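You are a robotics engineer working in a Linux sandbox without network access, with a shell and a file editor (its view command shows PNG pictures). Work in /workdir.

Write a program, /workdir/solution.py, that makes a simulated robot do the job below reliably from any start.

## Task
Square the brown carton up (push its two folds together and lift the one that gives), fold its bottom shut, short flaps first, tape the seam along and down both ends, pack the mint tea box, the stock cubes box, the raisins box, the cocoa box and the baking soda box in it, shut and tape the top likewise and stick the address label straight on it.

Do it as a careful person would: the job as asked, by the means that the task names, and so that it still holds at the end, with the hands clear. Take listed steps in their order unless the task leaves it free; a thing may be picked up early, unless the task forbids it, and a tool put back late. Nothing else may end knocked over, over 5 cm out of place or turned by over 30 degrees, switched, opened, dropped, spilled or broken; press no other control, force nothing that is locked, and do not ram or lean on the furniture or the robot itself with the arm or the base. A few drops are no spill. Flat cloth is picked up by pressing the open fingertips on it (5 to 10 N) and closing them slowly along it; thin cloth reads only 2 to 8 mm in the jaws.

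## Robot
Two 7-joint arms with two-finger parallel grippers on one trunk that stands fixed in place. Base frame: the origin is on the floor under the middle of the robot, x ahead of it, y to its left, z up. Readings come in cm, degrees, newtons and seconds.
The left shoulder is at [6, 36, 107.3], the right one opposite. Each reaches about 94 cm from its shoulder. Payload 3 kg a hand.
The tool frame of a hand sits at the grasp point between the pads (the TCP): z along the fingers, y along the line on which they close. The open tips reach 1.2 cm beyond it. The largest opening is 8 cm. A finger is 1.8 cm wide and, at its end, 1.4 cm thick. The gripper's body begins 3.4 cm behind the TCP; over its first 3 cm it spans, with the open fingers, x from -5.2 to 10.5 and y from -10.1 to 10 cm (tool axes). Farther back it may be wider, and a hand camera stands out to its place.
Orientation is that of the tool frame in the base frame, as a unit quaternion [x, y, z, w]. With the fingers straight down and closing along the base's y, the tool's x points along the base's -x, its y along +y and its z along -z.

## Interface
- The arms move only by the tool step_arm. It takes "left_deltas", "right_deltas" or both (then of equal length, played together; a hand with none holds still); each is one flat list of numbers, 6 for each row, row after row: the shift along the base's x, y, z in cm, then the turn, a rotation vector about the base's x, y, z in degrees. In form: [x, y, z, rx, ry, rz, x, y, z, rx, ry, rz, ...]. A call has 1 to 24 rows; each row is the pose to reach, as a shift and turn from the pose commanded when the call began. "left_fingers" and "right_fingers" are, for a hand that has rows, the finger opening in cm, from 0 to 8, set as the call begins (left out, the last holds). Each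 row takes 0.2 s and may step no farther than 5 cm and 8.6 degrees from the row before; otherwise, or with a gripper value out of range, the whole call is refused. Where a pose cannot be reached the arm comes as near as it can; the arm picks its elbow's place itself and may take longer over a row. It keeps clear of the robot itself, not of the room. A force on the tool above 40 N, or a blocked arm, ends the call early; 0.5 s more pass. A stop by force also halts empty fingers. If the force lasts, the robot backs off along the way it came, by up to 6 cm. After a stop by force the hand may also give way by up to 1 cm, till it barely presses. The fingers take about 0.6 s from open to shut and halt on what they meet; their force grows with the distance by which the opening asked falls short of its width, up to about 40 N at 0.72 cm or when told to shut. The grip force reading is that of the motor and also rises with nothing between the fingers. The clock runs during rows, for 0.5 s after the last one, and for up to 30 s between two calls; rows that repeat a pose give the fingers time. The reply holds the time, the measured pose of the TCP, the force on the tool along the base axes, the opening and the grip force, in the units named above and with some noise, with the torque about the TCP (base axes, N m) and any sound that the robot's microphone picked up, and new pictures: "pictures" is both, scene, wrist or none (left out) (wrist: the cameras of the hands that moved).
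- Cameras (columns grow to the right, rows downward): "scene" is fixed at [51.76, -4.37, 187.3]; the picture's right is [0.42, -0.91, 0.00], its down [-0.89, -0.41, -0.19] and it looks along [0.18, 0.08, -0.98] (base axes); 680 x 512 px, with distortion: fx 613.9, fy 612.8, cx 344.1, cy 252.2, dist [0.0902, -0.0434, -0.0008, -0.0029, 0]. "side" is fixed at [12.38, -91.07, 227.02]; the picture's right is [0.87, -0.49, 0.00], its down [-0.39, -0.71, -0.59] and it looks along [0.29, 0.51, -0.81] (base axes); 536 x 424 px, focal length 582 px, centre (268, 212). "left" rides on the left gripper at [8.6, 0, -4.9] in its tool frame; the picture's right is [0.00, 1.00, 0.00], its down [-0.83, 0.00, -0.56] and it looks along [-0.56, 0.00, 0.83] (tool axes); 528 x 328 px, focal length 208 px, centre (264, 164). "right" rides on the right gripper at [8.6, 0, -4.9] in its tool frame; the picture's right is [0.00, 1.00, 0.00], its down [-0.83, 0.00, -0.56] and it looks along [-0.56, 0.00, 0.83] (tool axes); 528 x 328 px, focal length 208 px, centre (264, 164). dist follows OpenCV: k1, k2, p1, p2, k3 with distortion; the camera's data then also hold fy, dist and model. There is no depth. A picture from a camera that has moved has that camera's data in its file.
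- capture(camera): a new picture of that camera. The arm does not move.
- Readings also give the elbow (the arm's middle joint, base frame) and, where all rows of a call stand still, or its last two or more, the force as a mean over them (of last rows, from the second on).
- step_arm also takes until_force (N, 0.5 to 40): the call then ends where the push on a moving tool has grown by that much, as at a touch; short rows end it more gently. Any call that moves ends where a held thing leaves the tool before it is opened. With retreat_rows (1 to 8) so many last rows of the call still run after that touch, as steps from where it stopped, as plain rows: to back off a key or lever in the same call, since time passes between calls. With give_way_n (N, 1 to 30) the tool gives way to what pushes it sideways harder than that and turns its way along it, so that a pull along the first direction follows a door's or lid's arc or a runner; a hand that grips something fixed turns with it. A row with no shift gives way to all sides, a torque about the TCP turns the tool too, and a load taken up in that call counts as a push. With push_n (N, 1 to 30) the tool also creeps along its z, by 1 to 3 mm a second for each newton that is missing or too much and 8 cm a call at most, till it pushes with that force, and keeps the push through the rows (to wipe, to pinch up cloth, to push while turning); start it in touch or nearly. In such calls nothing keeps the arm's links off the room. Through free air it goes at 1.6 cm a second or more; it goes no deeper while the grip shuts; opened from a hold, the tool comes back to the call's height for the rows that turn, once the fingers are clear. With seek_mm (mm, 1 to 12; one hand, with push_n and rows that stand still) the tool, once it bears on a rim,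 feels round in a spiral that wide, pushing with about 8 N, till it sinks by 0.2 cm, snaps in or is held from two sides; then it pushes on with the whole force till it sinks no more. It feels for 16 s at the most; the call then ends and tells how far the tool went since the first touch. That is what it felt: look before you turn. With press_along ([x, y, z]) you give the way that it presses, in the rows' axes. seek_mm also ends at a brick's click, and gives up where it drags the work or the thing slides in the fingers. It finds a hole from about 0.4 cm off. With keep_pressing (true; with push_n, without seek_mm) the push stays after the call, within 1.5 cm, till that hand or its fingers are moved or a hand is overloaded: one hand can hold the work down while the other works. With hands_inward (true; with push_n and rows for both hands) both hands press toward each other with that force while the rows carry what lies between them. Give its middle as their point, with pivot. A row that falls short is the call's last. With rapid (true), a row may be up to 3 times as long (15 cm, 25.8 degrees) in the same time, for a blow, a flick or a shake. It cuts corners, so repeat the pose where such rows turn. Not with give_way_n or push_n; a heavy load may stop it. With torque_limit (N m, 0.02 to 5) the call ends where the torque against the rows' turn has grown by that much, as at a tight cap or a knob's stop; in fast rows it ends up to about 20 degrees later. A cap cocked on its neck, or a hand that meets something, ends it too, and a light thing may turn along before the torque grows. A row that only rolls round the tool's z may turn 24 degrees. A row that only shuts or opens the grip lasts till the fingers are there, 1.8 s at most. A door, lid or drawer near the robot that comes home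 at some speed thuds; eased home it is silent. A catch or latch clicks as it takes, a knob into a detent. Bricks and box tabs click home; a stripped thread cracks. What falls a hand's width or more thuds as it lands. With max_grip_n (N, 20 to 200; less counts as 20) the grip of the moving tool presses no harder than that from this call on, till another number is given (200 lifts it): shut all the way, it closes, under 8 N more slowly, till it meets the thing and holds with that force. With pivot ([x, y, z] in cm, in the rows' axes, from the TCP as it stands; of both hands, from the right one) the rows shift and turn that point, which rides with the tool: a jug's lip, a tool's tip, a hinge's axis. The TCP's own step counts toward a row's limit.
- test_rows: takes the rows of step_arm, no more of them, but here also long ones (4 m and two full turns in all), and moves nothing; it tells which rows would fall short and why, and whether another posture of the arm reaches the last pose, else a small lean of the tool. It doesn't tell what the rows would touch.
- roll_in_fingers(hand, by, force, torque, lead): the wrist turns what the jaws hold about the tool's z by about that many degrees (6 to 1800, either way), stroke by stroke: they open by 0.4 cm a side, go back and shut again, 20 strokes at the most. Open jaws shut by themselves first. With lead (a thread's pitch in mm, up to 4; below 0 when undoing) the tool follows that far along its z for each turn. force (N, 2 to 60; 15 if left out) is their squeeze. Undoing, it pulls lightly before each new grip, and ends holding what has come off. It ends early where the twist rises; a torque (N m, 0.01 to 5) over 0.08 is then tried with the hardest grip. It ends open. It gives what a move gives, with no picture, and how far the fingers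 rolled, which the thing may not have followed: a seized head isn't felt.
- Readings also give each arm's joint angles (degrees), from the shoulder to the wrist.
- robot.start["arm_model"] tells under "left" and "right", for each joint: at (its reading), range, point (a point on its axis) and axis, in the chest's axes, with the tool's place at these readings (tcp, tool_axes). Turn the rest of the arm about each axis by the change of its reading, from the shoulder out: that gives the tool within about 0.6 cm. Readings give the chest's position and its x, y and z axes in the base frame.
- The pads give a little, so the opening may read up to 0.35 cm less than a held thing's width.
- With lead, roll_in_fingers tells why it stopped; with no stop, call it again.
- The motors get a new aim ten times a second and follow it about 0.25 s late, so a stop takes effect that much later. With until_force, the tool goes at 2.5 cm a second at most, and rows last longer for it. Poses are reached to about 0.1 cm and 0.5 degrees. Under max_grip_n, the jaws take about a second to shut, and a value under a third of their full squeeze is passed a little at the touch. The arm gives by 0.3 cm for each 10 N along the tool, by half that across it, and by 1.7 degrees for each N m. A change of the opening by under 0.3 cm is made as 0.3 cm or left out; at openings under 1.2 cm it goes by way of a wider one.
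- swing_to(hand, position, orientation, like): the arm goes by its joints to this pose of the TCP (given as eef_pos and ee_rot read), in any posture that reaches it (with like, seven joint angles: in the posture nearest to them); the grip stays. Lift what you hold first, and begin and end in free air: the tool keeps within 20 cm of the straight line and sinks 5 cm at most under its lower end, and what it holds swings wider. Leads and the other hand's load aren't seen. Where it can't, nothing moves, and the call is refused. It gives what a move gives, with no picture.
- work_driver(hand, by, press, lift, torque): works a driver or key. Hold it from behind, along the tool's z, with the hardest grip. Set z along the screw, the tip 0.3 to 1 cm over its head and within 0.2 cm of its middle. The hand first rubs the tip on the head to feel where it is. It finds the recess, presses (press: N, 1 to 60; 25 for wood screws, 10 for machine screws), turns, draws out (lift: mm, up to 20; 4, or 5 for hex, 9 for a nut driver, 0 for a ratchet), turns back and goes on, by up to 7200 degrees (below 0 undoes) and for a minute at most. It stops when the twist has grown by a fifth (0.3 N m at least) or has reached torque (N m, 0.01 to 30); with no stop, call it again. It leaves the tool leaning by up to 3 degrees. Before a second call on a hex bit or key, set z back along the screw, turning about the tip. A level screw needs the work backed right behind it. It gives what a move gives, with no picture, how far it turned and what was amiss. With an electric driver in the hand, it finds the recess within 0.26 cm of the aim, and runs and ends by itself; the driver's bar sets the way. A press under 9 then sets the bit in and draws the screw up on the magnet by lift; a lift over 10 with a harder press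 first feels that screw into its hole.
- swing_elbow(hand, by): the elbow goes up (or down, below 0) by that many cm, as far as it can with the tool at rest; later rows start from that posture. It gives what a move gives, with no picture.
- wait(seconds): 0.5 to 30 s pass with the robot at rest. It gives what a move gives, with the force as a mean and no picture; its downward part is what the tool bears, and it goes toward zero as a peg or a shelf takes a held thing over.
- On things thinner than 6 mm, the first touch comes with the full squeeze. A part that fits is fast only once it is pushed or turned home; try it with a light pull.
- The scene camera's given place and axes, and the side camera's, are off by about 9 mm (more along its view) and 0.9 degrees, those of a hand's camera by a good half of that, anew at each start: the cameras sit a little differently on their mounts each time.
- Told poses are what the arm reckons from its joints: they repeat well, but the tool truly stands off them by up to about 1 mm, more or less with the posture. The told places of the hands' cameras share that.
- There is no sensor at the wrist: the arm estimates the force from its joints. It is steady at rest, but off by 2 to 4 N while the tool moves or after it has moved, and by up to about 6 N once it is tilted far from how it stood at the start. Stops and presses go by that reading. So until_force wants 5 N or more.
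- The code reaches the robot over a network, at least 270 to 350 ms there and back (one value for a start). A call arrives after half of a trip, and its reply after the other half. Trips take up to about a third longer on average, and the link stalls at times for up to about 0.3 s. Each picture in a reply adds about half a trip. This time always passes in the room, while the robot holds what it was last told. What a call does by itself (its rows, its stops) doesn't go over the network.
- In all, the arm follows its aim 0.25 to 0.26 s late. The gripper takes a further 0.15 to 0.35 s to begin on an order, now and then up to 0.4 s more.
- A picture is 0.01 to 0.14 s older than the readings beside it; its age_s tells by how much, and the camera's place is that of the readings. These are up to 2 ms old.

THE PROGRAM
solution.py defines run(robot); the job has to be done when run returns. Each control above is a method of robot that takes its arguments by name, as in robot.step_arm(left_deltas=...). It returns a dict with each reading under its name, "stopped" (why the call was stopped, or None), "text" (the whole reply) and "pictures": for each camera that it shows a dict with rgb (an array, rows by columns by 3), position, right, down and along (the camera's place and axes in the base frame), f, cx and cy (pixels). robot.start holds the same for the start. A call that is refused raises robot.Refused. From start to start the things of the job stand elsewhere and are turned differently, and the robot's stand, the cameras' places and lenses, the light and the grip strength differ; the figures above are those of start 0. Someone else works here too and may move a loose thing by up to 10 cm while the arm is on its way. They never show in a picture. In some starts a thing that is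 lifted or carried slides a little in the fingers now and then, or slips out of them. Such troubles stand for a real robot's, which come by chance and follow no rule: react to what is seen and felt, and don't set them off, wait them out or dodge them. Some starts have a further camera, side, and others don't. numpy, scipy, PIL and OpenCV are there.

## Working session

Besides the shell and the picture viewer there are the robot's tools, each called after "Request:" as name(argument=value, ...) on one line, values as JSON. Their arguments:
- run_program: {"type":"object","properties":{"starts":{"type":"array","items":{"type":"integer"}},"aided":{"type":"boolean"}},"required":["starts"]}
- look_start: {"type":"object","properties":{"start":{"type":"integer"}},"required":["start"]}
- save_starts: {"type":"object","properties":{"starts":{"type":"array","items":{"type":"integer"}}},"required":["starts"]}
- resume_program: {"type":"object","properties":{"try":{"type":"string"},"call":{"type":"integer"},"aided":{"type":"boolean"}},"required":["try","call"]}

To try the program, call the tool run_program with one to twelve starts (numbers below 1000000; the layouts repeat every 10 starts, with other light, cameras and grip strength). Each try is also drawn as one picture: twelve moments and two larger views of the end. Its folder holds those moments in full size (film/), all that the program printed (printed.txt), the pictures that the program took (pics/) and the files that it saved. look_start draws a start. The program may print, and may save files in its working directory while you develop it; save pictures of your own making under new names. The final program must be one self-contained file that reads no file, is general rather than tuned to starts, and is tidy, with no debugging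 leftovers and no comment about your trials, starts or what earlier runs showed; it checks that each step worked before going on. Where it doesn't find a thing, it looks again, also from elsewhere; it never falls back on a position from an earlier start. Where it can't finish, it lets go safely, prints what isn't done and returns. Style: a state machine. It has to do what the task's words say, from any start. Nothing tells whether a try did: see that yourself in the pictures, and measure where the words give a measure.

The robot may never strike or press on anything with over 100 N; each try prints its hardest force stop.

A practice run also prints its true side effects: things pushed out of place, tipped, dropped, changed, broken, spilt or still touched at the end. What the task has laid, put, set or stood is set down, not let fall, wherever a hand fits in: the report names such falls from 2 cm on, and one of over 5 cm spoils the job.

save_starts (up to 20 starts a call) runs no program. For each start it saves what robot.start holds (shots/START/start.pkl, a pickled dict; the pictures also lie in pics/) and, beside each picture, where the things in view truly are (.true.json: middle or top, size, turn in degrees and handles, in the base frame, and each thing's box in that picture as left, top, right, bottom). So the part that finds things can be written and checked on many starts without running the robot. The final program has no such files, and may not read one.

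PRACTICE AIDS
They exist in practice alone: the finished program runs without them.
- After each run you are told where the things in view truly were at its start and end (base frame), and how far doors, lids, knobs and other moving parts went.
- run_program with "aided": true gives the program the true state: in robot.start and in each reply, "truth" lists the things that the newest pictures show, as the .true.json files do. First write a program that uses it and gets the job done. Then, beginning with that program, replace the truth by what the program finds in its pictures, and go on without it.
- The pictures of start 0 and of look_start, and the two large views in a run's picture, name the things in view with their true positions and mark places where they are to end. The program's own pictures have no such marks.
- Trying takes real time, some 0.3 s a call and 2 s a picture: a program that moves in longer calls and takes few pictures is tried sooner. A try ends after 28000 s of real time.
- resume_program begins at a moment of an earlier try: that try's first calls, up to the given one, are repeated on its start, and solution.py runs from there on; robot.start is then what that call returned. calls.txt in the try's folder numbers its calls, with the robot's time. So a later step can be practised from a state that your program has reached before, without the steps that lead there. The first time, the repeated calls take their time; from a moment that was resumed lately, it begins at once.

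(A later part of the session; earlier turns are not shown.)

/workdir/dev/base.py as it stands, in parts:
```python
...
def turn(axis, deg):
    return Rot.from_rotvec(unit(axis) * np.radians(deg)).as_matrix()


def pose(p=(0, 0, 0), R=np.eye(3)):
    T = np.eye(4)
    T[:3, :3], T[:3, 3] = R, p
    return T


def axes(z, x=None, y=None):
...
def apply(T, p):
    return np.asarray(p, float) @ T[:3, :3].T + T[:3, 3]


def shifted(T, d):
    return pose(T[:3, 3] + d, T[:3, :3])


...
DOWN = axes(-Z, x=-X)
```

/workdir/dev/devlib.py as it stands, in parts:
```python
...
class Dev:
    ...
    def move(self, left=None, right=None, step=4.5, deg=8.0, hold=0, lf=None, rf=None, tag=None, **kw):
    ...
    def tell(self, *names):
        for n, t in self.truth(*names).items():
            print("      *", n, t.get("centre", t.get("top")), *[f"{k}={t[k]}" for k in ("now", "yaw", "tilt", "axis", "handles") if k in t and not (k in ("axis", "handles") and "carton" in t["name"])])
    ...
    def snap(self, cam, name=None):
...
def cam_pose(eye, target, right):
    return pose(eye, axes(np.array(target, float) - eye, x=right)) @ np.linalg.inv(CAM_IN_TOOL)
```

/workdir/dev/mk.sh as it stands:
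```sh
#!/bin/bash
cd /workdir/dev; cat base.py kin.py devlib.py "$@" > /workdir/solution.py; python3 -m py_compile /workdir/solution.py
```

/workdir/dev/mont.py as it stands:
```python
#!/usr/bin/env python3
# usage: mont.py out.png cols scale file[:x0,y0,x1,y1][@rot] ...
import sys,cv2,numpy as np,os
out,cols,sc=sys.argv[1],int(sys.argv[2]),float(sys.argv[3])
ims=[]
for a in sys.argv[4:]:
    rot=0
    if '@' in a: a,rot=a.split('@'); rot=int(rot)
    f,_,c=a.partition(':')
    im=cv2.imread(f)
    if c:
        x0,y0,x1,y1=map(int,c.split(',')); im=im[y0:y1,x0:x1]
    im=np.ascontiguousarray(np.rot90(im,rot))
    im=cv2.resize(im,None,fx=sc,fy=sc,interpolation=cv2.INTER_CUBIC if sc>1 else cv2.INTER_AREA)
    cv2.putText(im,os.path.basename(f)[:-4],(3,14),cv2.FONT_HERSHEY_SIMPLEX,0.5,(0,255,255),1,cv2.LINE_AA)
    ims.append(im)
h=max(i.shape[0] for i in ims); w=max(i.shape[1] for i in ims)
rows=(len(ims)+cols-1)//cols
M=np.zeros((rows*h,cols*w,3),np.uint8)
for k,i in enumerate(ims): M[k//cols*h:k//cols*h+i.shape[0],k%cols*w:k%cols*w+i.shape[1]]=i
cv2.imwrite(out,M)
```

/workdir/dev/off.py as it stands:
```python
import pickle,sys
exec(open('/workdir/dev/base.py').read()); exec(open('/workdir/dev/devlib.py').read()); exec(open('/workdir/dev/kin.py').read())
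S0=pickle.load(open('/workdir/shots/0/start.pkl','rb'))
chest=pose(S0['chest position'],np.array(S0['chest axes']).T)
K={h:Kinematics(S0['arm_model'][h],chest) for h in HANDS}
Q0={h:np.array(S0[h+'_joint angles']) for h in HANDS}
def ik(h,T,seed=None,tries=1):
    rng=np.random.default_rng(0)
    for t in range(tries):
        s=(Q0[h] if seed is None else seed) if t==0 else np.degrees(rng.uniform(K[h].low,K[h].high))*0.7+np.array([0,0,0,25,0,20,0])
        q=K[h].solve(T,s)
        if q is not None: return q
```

Request:
resume_program(try="runs/007_start1", call=16, aided=true)

```text
start 1: the program ran to its end; ended at 66 s after 15 calls; force stops 0; side effects: none; picture: runs/008_start1/film.png
truly, at the start (base frame, cm): brown carton middle [71.0, 15.5, 74.2], turned -90.0 degrees; mint tea box middle [83.2, 30.3, 76.0], turned 168.0 degrees; brown carton inside top [66.5, 15.5, 81.8], turned -90.0 degrees; stock cubes box middle [59.7, 45.1, 75.3], turned 111.0 degrees; raisins box middle [69.4, 36.4, 75.6], turned 167.0 degrees; cocoa box middle [82.6, 39.1, 76.0], turned 175.0 degrees; baking soda box middle [89.3, 21.3, 75.5], turned -49.0 degrees; address label middle [74.1, -33.5, 81.5], turned -95.0 degrees; brown carton back bottom flap middle [62.1, 0.5, 75.1], turned to 0.0 degrees (shut 90.0, open 0.0); green tape gun middle [70.5, -17.2, 76.9], turned -7.0 degrees; brown carton left bottom flap middle [62.5, 19.0, 74.8], turned to 0.0 degrees (shut 90.0, open 0.0); brown carton back wall middle [71.0, 0.5, 75.1], turned to 178.0 degrees (shut 90.0, open 0.0); brown carton front bottom flap middle [62.1, 15.5, 74.2], turned to 0.0 degrees (shut 90.0, open 0.0); brown carton left wall middle [71.0, 19.0, 74.8], turned to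 2.0 degrees (shut 90.0, open 0.0); label feeder middle [76.7, -33.7, 77.7], turned -95.0 degrees; brown carton back top flap middle [79.9, 0.5, 75.1], turned to 0.0 degrees (shut 90.0, open 0.0)
truly, at the end (base frame, cm): brown carton middle [63.2, 18.2, 74.2], turned -89.0 degrees; mint tea box middle [83.2, 30.3, 76.0], turned 168.0 degrees; brown carton inside top [58.8, 18.2, 81.8], turned -89.0 degrees; stock cubes box middle [59.7, 45.1, 75.3], turned 111.0 degrees; raisins box middle [69.4, 36.4, 75.6], turned 167.0 degrees; cocoa box middle [82.6, 39.1, 76.0], turned 175.0 degrees; baking soda box middle [89.3, 21.3, 75.5], turned -49.0 degrees; address label middle [74.1, -33.5, 81.5], turned -95.0 degrees; brown carton left wall middle [63.2, 22.0, 76.4], turned to 13.9 degrees (shut 90.0, open 0.0); brown carton left top flap middle [71.7, 22.1, 76.4], turned to 0.0 degrees (shut 90.0, open 0.0); brown carton left bottom flap middle [54.7, 21.9, 76.4], turned to 0.0 degrees (shut 90.0, open 0.0); green tape gun middle [70.5, -17.2, 76.9], turned -7.0 degrees; brown carton back wall middle [63.4, 3.7, 78.2], turned to 166.1 degrees (shut 90.0, open 0.0); brown carton front top flap middle [72.1, 18.3, 74.2], turned to 0.1 degrees (shut 90.0, open 0.0); brown carton front bottom flap middle [54.3, 18.1, 74.2], turned to 0.1 degrees (shut 90.0, open 0.0); brown carton back bottom flap middle [54.5, 3.6, 78.2], turned to 0.0 degrees (shut 90.0, open 0.0)
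truly, parts that move: brown carton back bottom flap turns from 90 (shut) to 0 (open) degrees: 0 at the start, 0 to 0 on the way, 0 at the end; brown carton left bottom flap turns from 90 (shut) to 0 (open) degrees: 0 at the start, 0 to 0 on the way, 0 at the end; brown carton back wall turns from 90 (shut) to 0 (open) degrees: 178 at the start, 116.9 to 178 on the way, 166.1 at the end; brown carton front bottom flap turns from 90 (shut) to 0 (open) degrees: 0 at the start, 0 to 0.1 on the way, 0.1 at the end; brown carton left wall turns from 90 (shut) to 0 (open) degrees: 2 at the start, 2 to 63.1 on the way, 13.9 at the end; brown carton back top flap turns from 90 (shut) to 0 (open) degrees: 0 at the start, 0 to 0 on the way, 0 at the end; brown carton left top flap turns from 90 (shut) to 0 (open) degrees: 0 at the start, 0 to 0 on the way, 0 at the end; brown carton front top flap turns from 90 (shut) to 0 (open) degrees: 0 at the start, 0 to 0.1 on the way, 0.1 at the end
ll [63.5, 3.2, 78.9] now=157.5
[switch] #3 t=39.2 | l p=[63.2  30.96 75.48] e=0.31,0.5 F=[ 0.  19.4  0.8] o=3.99 | r p=[63.52 -6.93 80.73] e=0.46,0.4 F=[ -2.  -18.4   4.5] o=0.0
      * left wall [63.2, 23.2, 77.6] now=23.5
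      * back wall [63.6, 5.2, 80.5] now=156.5
[30] #4 t=41.2 | l p=[63.2  30.99 75.48] e=0.20,0.4 F=[ 0.2 15.6  0.8] o=3.99 | r p=[63.48 -5.96 82.7 ] e=0.49,0.5 F=[ -1.2 -16.7   6.8] o=0.0
      * left wall [63.2, 23.7, 78.6] now=31.9
      * back wall [63.5, 6.2, 82.5] now=148.1
[40] #5 t=43.5 | l p=[63.18 30.94 75.48] e=0.17,0.3 F=[ 0.1 14.8  1. ] o=3.99 | r p=[63.48 -4.35 85.02] e=0.68,0.7 F=[ -1.6 -13.8   9.4] o=0.0
      * left wall [63.2, 24.5, 79.8] now=43.2
      * back wall [63.5, 7.9, 84.8] now=136.9
[50] #6 t=45.7 | l p=[63.21 30.94 75.52] e=0.14,1.1 F=[ 0.7 16.5  2.1] o=3.99 | r p=[63.49 -2.56 86.75] e=0.56,0.5 F=[ -0.6 -16.    6.9] o=0.0
      * left wall [63.2, 25.4, 80.4] now=52.5
      * back wall [63.5, 9.7, 86.5] now=127.5
[60] #7 t=48.0 | l p=[63.4  31.32 75.94] e=0.64,2.8 F=[ 0.1 25.   7.5] o=3.99 | r p=[63.56 -0.63 88.24] e=0.58,0.4 F=[ -1.1 -19.5   5.2] o=0.0
      * left wall [63.3, 26.1, 81.1] now=63.1
      * back wall [63.6, 11.6, 87.9] now=117.0
[50] #9 t=50.7 | l p=[63.26 30.74 75.73] e=0.24,1.1 F=[1.1 8.9 1.4] o=3.99 | r p=[63.51 -2.58 86.91] e=0.73,0.7 F=[ -1.  -12.2   9.9] o=0.0
      * left wall [63.2, 25.2, 80.5] now=53.7
      * back wall [63.5, 9.7, 86.6] now=126.4
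[40] #10 t=52.9 | l p=[63.26 30.63 75.73] e=0.33,0.5 F=[1.5 5.2 1.3] o=4.01 | r p=[63.39 -4.15 84.95] e=0.73,0.9 F=[-0.9 -5.5  6.6] o=0.0
      * left wall [63.2, 24.5, 79.9] now=46.5
      * back wall [63.5, 8.2, 85.4] now=133.6
[30] #11 t=55.2 | l p=[63.26 30.65 75.75] e=0.32,0.5 F=[1.2 5.6 1.5] o=4.01 | r p=[63.45 -5.88 82.8 ] e=0.62,0.9 F=[ -1.4 -10.1   6.1] o=0.0
      * left wall [63.2, 23.6, 78.9] now=35.8
      * back wall [63.5, 6.4, 83.3] now=144.2
[20] #12 t=57.5 | l p=[63.28 30.79 75.77] e=0.24,0.4 F=[0.4 8.8 2.6] o=3.99 | r p=[63.47 -7.1  80.33] e=0.50,0.8 F=[  0.1 -13.1   7. ] o=0.0
      * left wall [63.2, 23.1, 77.7] now=25.0
      * back wall [63.6, 5.2, 80.9] now=155.0
[10] #13 t=59.7 | l p=[63.33 30.9  75.75] e=0.19,0.5 F=[ 0.9 11.3  2.3] o=3.99 | r p=[63.41 -7.93 77.58] e=0.27,0.6 F=[ -1.1 -16.1   4.8] o=0.0
      * left wall [63.3, 22.7, 76.3] now=13.8
      * back wall [63.6, 4.4, 78.1] now=166.3
[off] #14 t=65.6 | r p=[63.24 -9.18 77.37] e=0.70,0.8 F=[-1.2 -0.2 -1.6] o=0.0
      * left wall [63.2, 22.0, 76.4] now=13.9
```

```bash
cd /workdir; P=runs/008_start1; head -7 $P/printed.txt; dev/mont.py v/a.png 2 1.5 $(ls $P/pics/*side.png | tail -2)
```

```text
[relax] #1 t=33.1 | l p=[63.26 30.49 79.95] e=0.26,0.2 F=[ 1.1 19.   3.3] o=3.99 | r p=[63.36 -8.07 75.24] e=0.23,0.1 F=[ -0.8 -18.3  -2. ] o=0.0
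      * left wall [63.2, 22.1, 79.3] now=13.4
      * back wall [63.5, 3.8, 77.2] now=166.6
[22] #2 t=35.7 | l p=[63.29 29.52 83.29] e=0.27,0.2 F=[-0.8 19.4  3.1] o=3.99 | r p=[63.35 -8.1  75.24] e=0.26,0.1 F=[ -1.  -18.6  -1.7] o=0.0
      * left wall [63.2, 21.1, 82.7] now=22.5
      * back wall [63.5, 3.2, 78.9] now=157.5
[switch] #3 t=39.2 | l p=[63.2  30.96 75.48] e=0.31,0.5 F=[ 0.  19.4  0.8] o=3.99 | r p=[63.52 -6.93 80.73] e=0.46,0.4 F=[ -2.  -18.4   4.5] o=0.0
```

View /workdir/v/a.png

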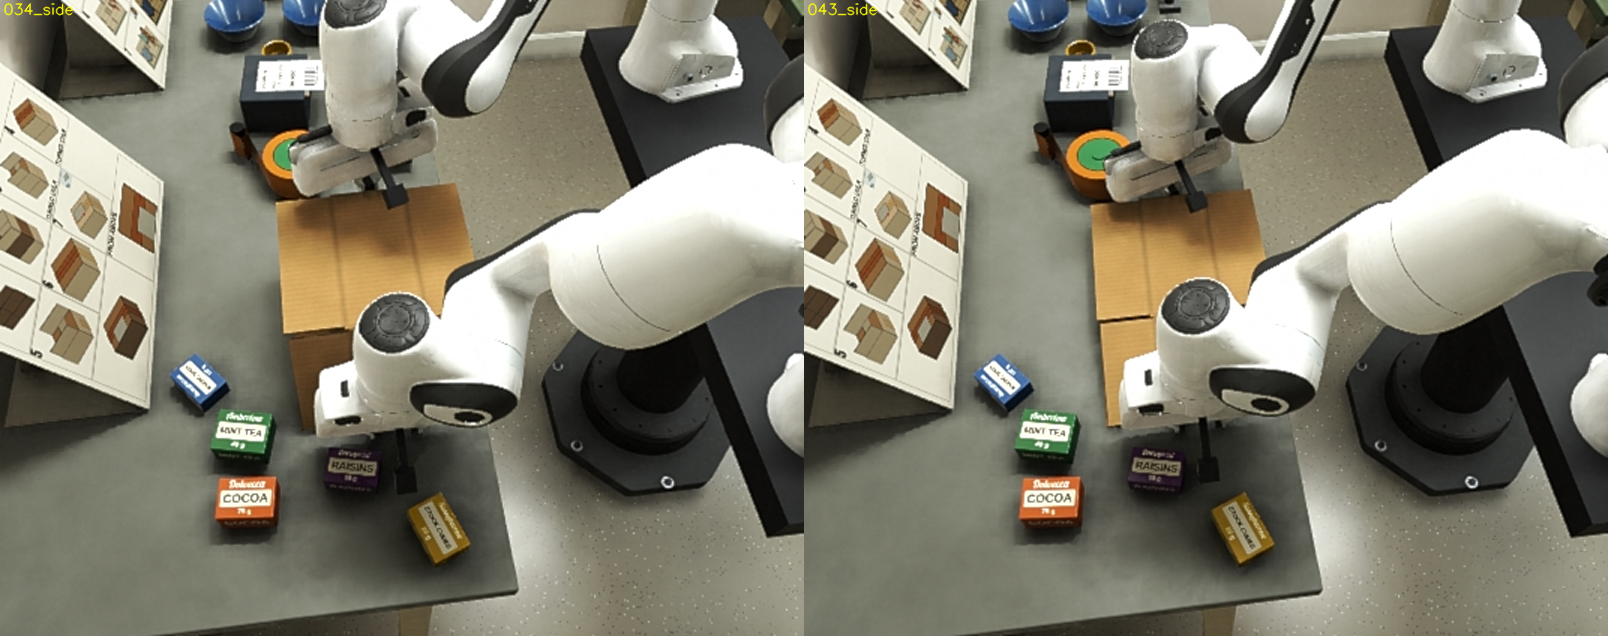

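```bash
cd /workdir/dev && cat > e4.py <<'E'
TAB = 74.0
def run(robot):
    d = Dev(robot)
    d.move(right=shifted(d.cmd["right"], -Y*1.2), step=0.5, hold=2, tag="off"); d.tell("left wall")
    d.move(right=shifted(d.cmd["right"], -Y*6), step=1, hold=2, tag="off"); d.tell("left wall")
    d.move(right=d.cmd["right"], hold=20, tag="off"); d.tell("left wall")
    # look at the left hand's cable side with the right camera
    L = pose([55, 20, 105], axes(-Z, x=Y))
    d.move(left=[shifted(d.cmd["left"], Z*15), L], right=[shifted(d.cmd["right"], Z*15), pose([50, -15, 105], DOWN)], tag="up"); d.tell("left wall")
    for eye, right in (([55, -2, 108], X), ([48, 4, 104], X)):
        d.move(right=cam_pose(eye, [55, 20, 108], right), rf=8, tag="look"); d.snap("right")
    d.move(right=cam_pose([55, -2, 105], [55, 20, 105], X), tag="look")
    d.move(left=pose([55, 20, 101], axes(-Z, x=X*0.05+Y)) @ pose(R=turn(Z, -90)), tag="turn"); d.snap("right")
    d.tell("left wall")
E
./mk.sh e4.py
```

```text
(no output)
```

Request:
resume_program(try="runs/008_start1", call=21, aided=true)

```text
start 1: the program ran to its end; ended at 70 s after 11 calls; force stops 0; side effects: none; picture: runs/009_start1/film.png
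truly, at the start (base frame, cm): brown carton middle [71.0, 15.5, 74.2], turned -90.0 degrees; mint tea box middle [83.2, 30.3, 76.0], turned 168.0 degrees; brown carton inside top [66.5, 15.5, 81.8], turned -90.0 degrees; stock cubes box middle [59.7, 45.1, 75.3], turned 111.0 degrees; raisins box middle [69.4, 36.4, 75.6], turned 167.0 degrees; cocoa box middle [82.6, 39.1, 76.0], turned 175.0 degrees; baking soda box middle [89.3, 21.3, 75.5], turned -49.0 degrees; address label middle [74.1, -33.5, 81.5], turned -95.0 degrees; brown carton back bottom flap middle [62.1, 0.5, 75.1], turned to 0.0 degrees (shut 90.0, open 0.0); green tape gun middle [70.5, -17.2, 76.9], turned -7.0 degrees; brown carton left bottom flap middle [62.5, 19.0, 74.8], turned to 0.0 degrees (shut 90.0, open 0.0); brown carton back wall middle [71.0, 0.5, 75.1], turned to 178.0 degrees (shut 90.0, open 0.0); brown carton front bottom flap middle [62.1, 15.5, 74.2], turned to 0.0 degrees (shut 90.0, open 0.0); brown carton left wall middle [71.0, 19.0, 74.8], turned to 2.0 degrees (shut 90.0, open 0.0); label feeder middle [76.7, -33.7, 77.7], turned -95.0 degrees; brown carton back top flap middle [79.9, 0.5, 75.1], turned to 0.0 degrees (shut 90.0, open 0.0)
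truly, at the end (base frame, cm): brown carton middle [63.2, 18.1, 74.2], turned -89.0 degrees; mint tea box middle [83.2, 30.3, 76.0], turned 168.0 degrees; stock cubes box middle [59.7, 45.1, 75.3], turned 111.0 degrees; raisins box middle [69.4, 36.4, 75.6], turned 167.0 degrees; cocoa box middle [82.6, 39.1, 76.0], turned 175.0 degrees; baking soda box middle [89.3, 21.3, 75.5], turned -49.0 degrees; address label middle [74.1, -33.5, 81.5], turned -95.0 degrees; brown carton back bottom flap middle [54.5, 3.3, 77.6], turned to 0.0 degrees (shut 90.0, open 0.0); brown carton back wall middle [63.4, 3.4, 77.6], turned to 168.2 degrees (shut 90.0, open 0.0); brown carton left bottom flap middle [54.7, 21.7, 76.1], turned to 0.0 degrees (shut 90.0, open 0.0); brown carton left wall middle [63.2, 21.8, 76.1], turned to 11.8 degrees (shut 90.0, open 0.0); brown carton front bottom flap middle [54.3, 18.0, 74.2], turned to 0.1 degrees (shut 90.0, open 0.0); brown carton back top flap middle [72.3, 3.5, 77.6], turned to 0.0 degrees (shut 90.0, open 0.0); brown carton left top flap middle [71.6, 21.9, 76.1], turned to 0.0 degrees (shut 90.0, open 0.0); brown carton front top flap middle [72.1, 18.2, 74.2], turned to 0.1 degrees (shut 90.0, open 0.0); green tape gun middle [70.5, -17.2, 76.9], turned -7.0 degrees
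truly, parts that move: brown carton back bottom flap turns from 90 (shut) to 0 (open) degrees: 0 at the start, 0 to 0 on the way, 0 at the end; brown carton left bottom flap turns from 90 (shut) to 0 (open) degrees: 0 at the start, 0 to 0 on the way, 0 at the end; brown carton back wall turns from 90 (shut) to 0 (open) degrees: 178 at the start, 136.9 to 178 on the way, 168.2 at the end; brown carton front bottom flap turns from 90 (shut) to 0 (open) degrees: 0 at the start, 0 to 0.1 on the way, 0.1 at the end; brown carton left wall turns from 90 (shut) to 0 (open) degrees: 2 at the start, 2 to 43.2 on the way, 11.8 at the end; brown carton back top flap turns from 90 (shut) to 0 (open) degrees: 0 at the start, 0 to 0 on the way, 0 at the end; brown carton left top flap turns from 90 (shut) to 0 (open) degrees: 0 at the start, 0 to 0 on the way, 0 at the end; brown carton front top flap turns from 90 (shut) to 0 (open) degrees: 0 at the start, 0 to 0.1 on the way, 0.1 at the end
[off] #1 t=45.3 | r p=[63.28 -5.23 84.67] e=0.53,0.5 F=[ 0.1 -5.6  4. ] o=0.0
      * left wall [63.1, 23.9, 79.6] now=41.4
[off] #2 t=48.5 | r p=[ 63.22 -11.    84.41] e=0.88,0.5 F=[-1.7  0.6 -0.7] o=0.0
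      * left wall [63.2, 21.8, 76.1] now=11.8
[off] #3 t=53.5 | r p=[ 63.23 -11.    84.42] e=0.87,0.5 F=[-1.7  0.6 -0.8] o=0.0
      * left wall [63.2, 21.8, 76.1] now=11.8
[up] #4 t=57.0 | l p=[ 55.03  19.35 105.07] e=0.65,0.7 F=[ 2.2  0.2 -0.3] o=3.99 | r p=[ 49.69 -14.49 104.4 ] e=0.85,0.7 F=[0.2 0.9 0. ] o=0.0
      * left wall [63.2, 21.8, 76.1] now=11.8
[look] #5 t=61.5 | r p=[ 54.71   7.35 103.05] e=0.81,0.4 F=[ 0.  -0.4  5.4] o=7.98
[look] #7 t=63.6 | r p=[ 51.22  13.46 101.18] e=0.80,0.7 F=[-1.2  1.2  3.2] o=7.98
[look] #9 t=65.9 | r p=[ 54.66   7.42 100.05] e=0.87,0.4 F=[-2.   1.2  4.8] o=7.98
[turn] #10 t=69.1 | l p=[ 55.01  19.26 101.09] e=0.75,0.9 F=[-0.1 -0.4  0. ] o=3.99
      * left wall [63.2, 21.8, 76.1] now=11.8
```

```bash
cd /workdir; P=runs/009_start1; dev/mont.py v/a.png 2 1.5 $(ls $P/pics/*right.png | tail -3)
```

```text
(no output)
```

View /workdir/v/a.png

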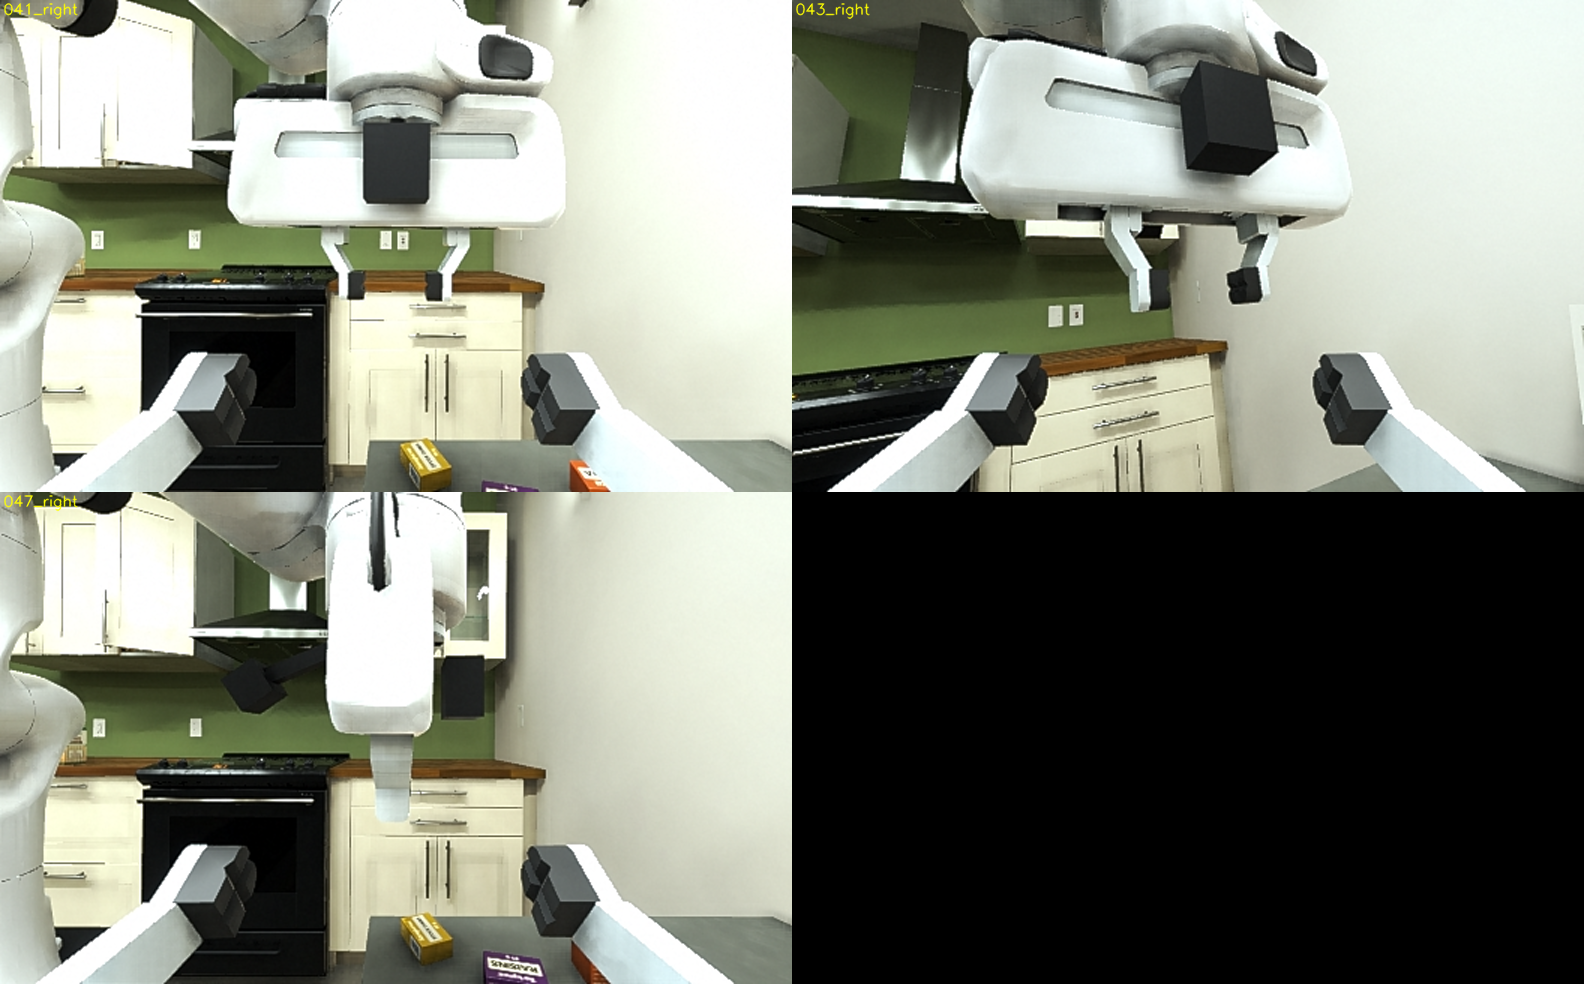

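```bash
cd /workdir; ls runs/009_start1/*.pkl; cat > dev/t.py <<'E'
exec(open('/workdir/dev/off.py').read())
import glob
fs=sorted(glob.glob('/workdir/runs/009_start1/snap*.pkl'))
def load(f):
    r=pickle.load(open(f,'rb')); p=r['pictures']['right']; rd=r['reading']
    T=pose(rd['left_eef_pos'],Rot.from_quat(rd['left_ee_rot']).as_matrix())
    return p,np.linalg.inv(T)
def hit(p,Ti,u,v,ax,val):
    d=p['along']+p['right']*(u-p['cx'])/p['f']+p['down']*(v-p['cy'])/p['f']
    o=apply(Ti,p['position']); d=Ti[:3,:3]@d
    return o+d*(val-o[ax])/d[ax]
p,Ti=load(fs[2]); print('cam',apply(Ti,p['position']))
for n,(u,v),y in [('blockFL',(442,717),1.5),('blockFR',(484,717),1.5),('blockTR',(484,657),1.5),('cam1',(222,677),1.3),('cam2',(244,713),1.3),('cam3',(283,700),1.3),('cam4',(255,660),1.3),('brk',(327,650),0.5),('bodyL',(328,700),9.5),('bodyR',(432,700),9.5),('botL',(340,733),8.5),('botR',(422,734),8.5),('fingL',(369,737),4.5),('fingR',(414,737),4.5),('tipL',(376,820),3.3),('tipR',(409,820),3.3),('l7',(466,580),0)]:
    s=np.sign(apply(Ti,p['position'])[1])
    print(n,hit(p,Ti,u/1.5,(v-492)/1.5,1,s*y))
p,Ti=load(fs[0]); print('cam',apply(Ti,p['position']))
for n,(u,v),x in [('blockBL',(364,203),-5.2),('blockBR',(429,203),-5.2),('blockTL',(364,123),-5.2),('bodyL',(228,205),-2),('bodyR',(565,205),-2),('botL',(245,226),-1),('botR',(548,226),-1),('topL',(236,100),-1.8),('topR',(555,100),-1.8),('fbaseO',(323,230),-1),('fbaseI',(347,230),-1),('fk',(323,247),-1),('fk2',(339,272),-.9),('tipO',(339,299),-.9),('tipI',(364,299),-.9),('padTop',(364,271),-.9),('grip',(553,70),-3),('grip2',(500,20),-3),('l7L',(328,50),0)]:
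    print(n,hit(p,Ti,u/1.5,v/1.5,0,x))
E
python3 dev/t.py
```

```text
runs/009_start1/snap_00_right.pkl
runs/009_start1/snap_01_right.pkl
runs/009_start1/snap_02_right.pkl
cam [ -1.   -20.86  -3.25]
blockFL [-2.65 -1.5  -4.61]
blockFR [-5.19 -1.5  -4.59]
blockTR [-5.21 -1.5  -8.26]
cam1 [11.55 -1.3  -7.34]
cam2 [10.07 -1.3  -4.98]
cam3 [ 7.48 -1.3  -5.8 ]
cam4 [ 9.33 -1.3  -8.41]
brk [ 4.83 -0.5  -9.19]
bodyL [ 2.22 -9.5  -4.71]
bodyR [-1.61 -9.5  -4.66]
botL [ 2.02 -8.5  -3.51]
botR [-1.26 -8.5  -3.45]
fingL [ 1.44 -4.5  -3.37]
fingR [-0.93 -4.5  -3.36]
tipL [ 1.24 -3.3   1.32]
tipR [-0.63 -3.3   1.29]
l7 [ -4.39   0.   -13.77]
cam [-20.95  -0.14  -2.23]
blockBL [-5.2  -1.88 -4.41]
blockBR [-5.2   1.4  -4.44]
blockTL [-5.2  -1.92 -8.46]
bodyL [ -2.   -10.53  -4.67]
bodyR [-2.    9.94 -4.82]
botL [-1.   -9.98 -3.46]
botR [-1.    9.4  -3.61]
topL [ -1.8  -10.21 -11.18]
topR [ -1.8    9.39 -11.27]
fbaseO [-1.   -4.96 -3.25]
fbaseI [-1.   -3.42 -3.26]
fk [-1.   -4.95 -2.16]
fk2 [-0.9  -3.93 -0.56]
tipO [-0.9  -3.92  1.18]
tipI [-0.9  -2.31  1.16]
padTop [-0.9  -2.32 -0.64]
grip [ -3.     8.66 -12.43]
grip2 [ -3.     5.61 -15.29]
l7L [  0.    -4.97 -15.42]
```

```bash
cd /workdir/dev && cat > e5.py <<'E'
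TAB = 74.0
def held(R, local, at):
    return pose(np.array(at) - R @ np.array(local, float), R)
def run(robot):
    d = Dev(robot)
    x0, yA = 63.2, 28.9
    RL, RR = axes(-Z, x=Y), turn(Z, -70) @ DOWN
    cL = np.array([-0.9, 0, 1.0]); cR = RR.T @ np.array([0, 1.32, -0.5])
    def state(theta, alpha, shift=0, pre=0.0, lean=(0, 0), sink=0, lift=0):
        a, b = np.radians(alpha), np.radians(theta - alpha)
        B = np.array([x0, yA - 22 + shift, TAB + 0.35 + lift])
        A = B + 22*np.array([0, np.cos(a), np.sin(a)]); C = B + 15*np.array([0, -np.cos(b), np.sin(b)])
        out = 0.3*np.sin(np.radians(theta/2))
        return (held(turn(X, -lean[0]) @ RL, cL, A + Y*(out - pre) - Z*sink), held(turn(X, lean[1]) @ RR, cR, C - Y*(out - pre) - Z*sink))
    def go(states, tag, **kw):
        d.move(left=[s[0] for s in states], right=[s[1] for s in states], hold=2, step=1.2, deg=4, tag=tag, **kw)
        d.tell("left wall")
    L, R = state(2, 0, pre=-1.2)
    d.move(left=[shifted(L, Z*8), L], right=[shifted(R, Z*8), R], lf=4, rf=0, tag="beside")
    go([state(2, 0, pre=0.6)], "push")
    go([state(2 + a, a, pre=0.6) for a in (0.5, 1, 2, 3, 5, 7, 9, 11, 13)], "lift")
    level = lambda t: np.degrees(np.arctan2(15*np.sin(np.radians(t)), 22 + 15*np.cos(np.radians(t))))
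    def at(t, **kw):
        return state(t, max(13, level(t)), pre=np.interp(t, [15, 40], [0.6, 0.1]), sink=np.interp(t, [20, 50], [0, 0.8]),
                     lean=(np.interp(t, [50, 125], [0, 36]), np.interp(t, [50, 125], [0, 18])), **kw)
    for t0, t1 in ((15, 45), (45, 75), (75, 100), (100, 124)):
        go([at(t) for t in np.linspace(t0, t1, 9)[1:]], f"{t1}")
    d.snap("side")
    for t0, t1 in ((124, 110), (110, 95), (95, 80)):
        go([state(t, level(t), pre=0.1, sink=0.8, lean=(36, 18)) for t in np.linspace(t0, t1, 4)[1:]], f"{t1}")
    d.snap("side")
E
./mk.sh e5.py
```

```text
(no output)
```

Request:
resume_program(try="runs/005_start1", call=5, aided=true)

```text
start 1: the program ran to its end; ended at 36 s after 12 calls; force stops 0; side effects: lp carton right is still touched; lp carton left is still touched; picture: runs/010_start1/film.png
truly, at the start (base frame, cm): brown carton middle [71.0, 15.5, 74.2], turned -90.0 degrees; mint tea box middle [83.2, 30.3, 76.0], turned 168.0 degrees; brown carton inside top [66.5, 15.5, 81.8], turned -90.0 degrees; stock cubes box middle [59.7, 45.1, 75.3], turned 111.0 degrees; raisins box middle [69.4, 36.4, 75.6], turned 167.0 degrees; cocoa box middle [82.6, 39.1, 76.0], turned 175.0 degrees; baking soda box middle [89.3, 21.3, 75.5], turned -49.0 degrees; address label middle [74.1, -33.5, 81.5], turned -95.0 degrees; brown carton back bottom flap middle [62.1, 0.5, 75.1], turned to 0.0 degrees (shut 90.0, open 0.0); green tape gun middle [70.5, -17.2, 76.9], turned -7.0 degrees; brown carton left bottom flap middle [62.5, 19.0, 74.8], turned to 0.0 degrees (shut 90.0, open 0.0); brown carton back wall middle [71.0, 0.5, 75.1], turned to 178.0 degrees (shut 90.0, open 0.0); brown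 carton front bottom flap middle [62.1, 15.5, 74.2], turned to 0.0 degrees (shut 90.0, open 0.0); brown carton left wall middle [71.0, 19.0, 74.8], turned to 2.0 degrees (shut 90.0, open 0.0); label feeder middle [76.7, -33.7, 77.7], turned -95.0 degrees; brown carton back top flap middle [79.9, 0.5, 75.1], turned to 0.0 degrees (shut 90.0, open 0.0)
truly, at the end (base frame, cm): brown carton middle [63.2, 16.1, 79.4], turned -89.0 degrees; mint tea box middle [83.2, 30.3, 76.0], turned 168.0 degrees; brown carton inside top [58.8, 12.4, 86.1], turned -89.0 degrees; stock cubes box middle [59.7, 45.1, 75.3], turned 111.0 degrees; raisins box middle [69.4, 36.4, 75.6], turned 167.0 degrees; cocoa box middle [82.6, 39.1, 76.0], turned 175.0 degrees; baking soda box middle [89.3, 21.3, 75.5], turned -49.0 degrees; address label middle [74.1, -33.5, 81.5], turned -95.0 degrees; brown carton left wall middle [63.1, 21.1, 90.7], turned to 79.4 degrees (shut 90.0, open 0.0); brown carton right bottom flap middle [54.8, 1.4, 80.0], turned to -0.0 degrees (shut 90.0, open 0.0); brown carton right top flap middle [71.8, 1.6, 80.1], turned to -0.0 degrees (shut 90.0, open 0.0); brown carton left top flap middle [71.6, 21.2, 90.7], turned to 0.0 degrees (shut 90.0, open 0.0); brown carton left bottom flap middle [54.6, 21.1, 90.7], turned to 0.0 degrees (shut 90.0, open 0.0); brown carton back wall middle [63.3, 6.5, 91.4], turned to 100.6 degrees (shut 90.0, open 0.0); brown carton front top flap middle [72.1, 16.2, 79.4], turned to 0.0 degrees (shut 90.0, open 0.0); brown carton back bottom flap middle [54.4, 6.4, 91.4], turned to 0.0 degrees (shut 90.0, open 0.0)
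truly, parts that move: brown carton back bottom flap turns from 90 (shut) to 0 (open) degrees: 0 at the start, 0 to 0 on the way, 0 at the end; brown carton left bottom flap turns from 90 (shut) to 0 (open) degrees: 0 at the start, 0 to 0 on the way, 0 at the end; brown carton back wall turns from 90 (shut) to 0 (open) degrees: 178 at the start, 55.3 to 178 on the way, 100.6 at the end; brown carton front bottom flap turns from 90 (shut) to 0 (open) degrees: 0 at the start, 0 to 0.1 on the way, 0.1 at the end; brown carton left wall turns from 90 (shut) to 0 (open) degrees: 2 at the start, 2 to 124.7 on the way, 79.4 at the end; brown carton back top flap turns from 90 (shut) to 0 (open) degrees: 0 at the start, 0 to 0 on the way, 0 at the end; brown carton left top flap turns from 90 (shut) to 0 (open) degrees: 0 at the start, 0 to 0 on the way, 0 at the end; brown carton front top flap turns from 90 (shut) to 0 (open) degrees: 0 at the start, 0 to 0 on the way, 0 at the end
[beside] #1 t=13.2 | l p=[63.19 31.07 75.45] e=0.12,0.3 F=[1.2 1.6 2.3] o=3.99 | r p=[ 63.28 -10.63  75.5 ] e=0.15,0.1 F=[-1.4  0.3  0.3] o=0.0
[push] #2 t=14.8 | l p=[63.24 29.8  75.39] e=0.60,0.5 F=[ 1.1 11.4  2.2] o=3.99 | r p=[63.36 -9.3  75.39] e=0.51,0.3 F=[ -1.1 -10.4   2. ] o=0.0
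      * left wall [63.2, 21.4, 74.8] now=2.0
[lift] #3 t=17.8 | l p=[63.23 29.28 80.31] e=0.61,0.5 F=[ 0.5 13.3  0.8] o=3.99 | r p=[63.31 -9.48 75.2 ] e=0.66,0.6 F=[ -0.5 -12.   -0.7] o=0.0
      * left wall [63.2, 20.9, 78.7] now=2.0
[45] #4 t=20.7 | l p=[63.23 29.02 81.48] e=0.29,0.3 F=[2.2 5.8 0.2] o=3.99 | r p=[63.31 -8.08 81.02] e=0.30,0.1 F=[-1.8 -6.3 -1.3] o=0.0
      * left wall [63.2, 21.3, 83.7] now=40.3
[75] #5 t=23.5 | l p=[63.31 27.69 85.29] e=0.48,0.4 F=[1.6 9.7 0.1] o=3.99 | r p=[63.4  -5.36 85.04] e=0.56,0.6 F=[ -2.3 -10.3   4.8] o=0.0
      * left wall [63.2, 21.1, 89.8] now=71.1
[100] #6 t=26.4 | l p=[63.28 25.94 87.59] e=0.26,0.4 F=[0.7 5.7 0.6] o=4.01 | r p=[63.27 -1.57 87.19] e=0.14,0.3 F=[-0.2 -2.8  1.8] o=0.0
      * left wall [63.2, 21.3, 93.8] now=99.1
[124] #7 t=29.2 | l p=[63.19 24.74 88.7 ] e=0.12,0.3 F=[ 1.5  1.6 -0.9] o=3.99 | r p=[63.29  3.13 88.52] e=0.11,0.3 F=[-2.1 -0.5  0.8] o=0.0
      * left wall [63.0, 22.6, 95.9] now=124.7
[110] #9 t=31.5 | l p=[63.2  25.36 87.93] e=0.12,0.3 F=[ 1.7  2.5 -0.4] o=3.99 | r p=[63.25  0.19 87.8 ] e=0.11,0.5 F=[ 0.4  0.6 -0.6] o=0.0
      * left wall [63.0, 21.6, 94.8] now=109.3
[95] #10 t=33.4 | l p=[63.18 26.24 86.71] e=0.07,0.3 F=[3.6 1.1 0.8] o=3.99 | r p=[63.23 -2.34 86.54] e=0.06,0.5 F=[-0.6  1.2  0.1] o=0.0
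      * left wall [63.0, 21.3, 93.0] now=94.2
[80] #11 t=35.2 | l p=[63.18 27.23 85.15] e=0.06,0.3 F=[ 0.1  0.9 -1.1] o=3.99 | r p=[63.22 -4.42 84.99] e=0.06,0.5 F=[-2.   1.3  1.1] o=0.0
      * left wall [63.1, 21.1, 90.7] now=79.4
```

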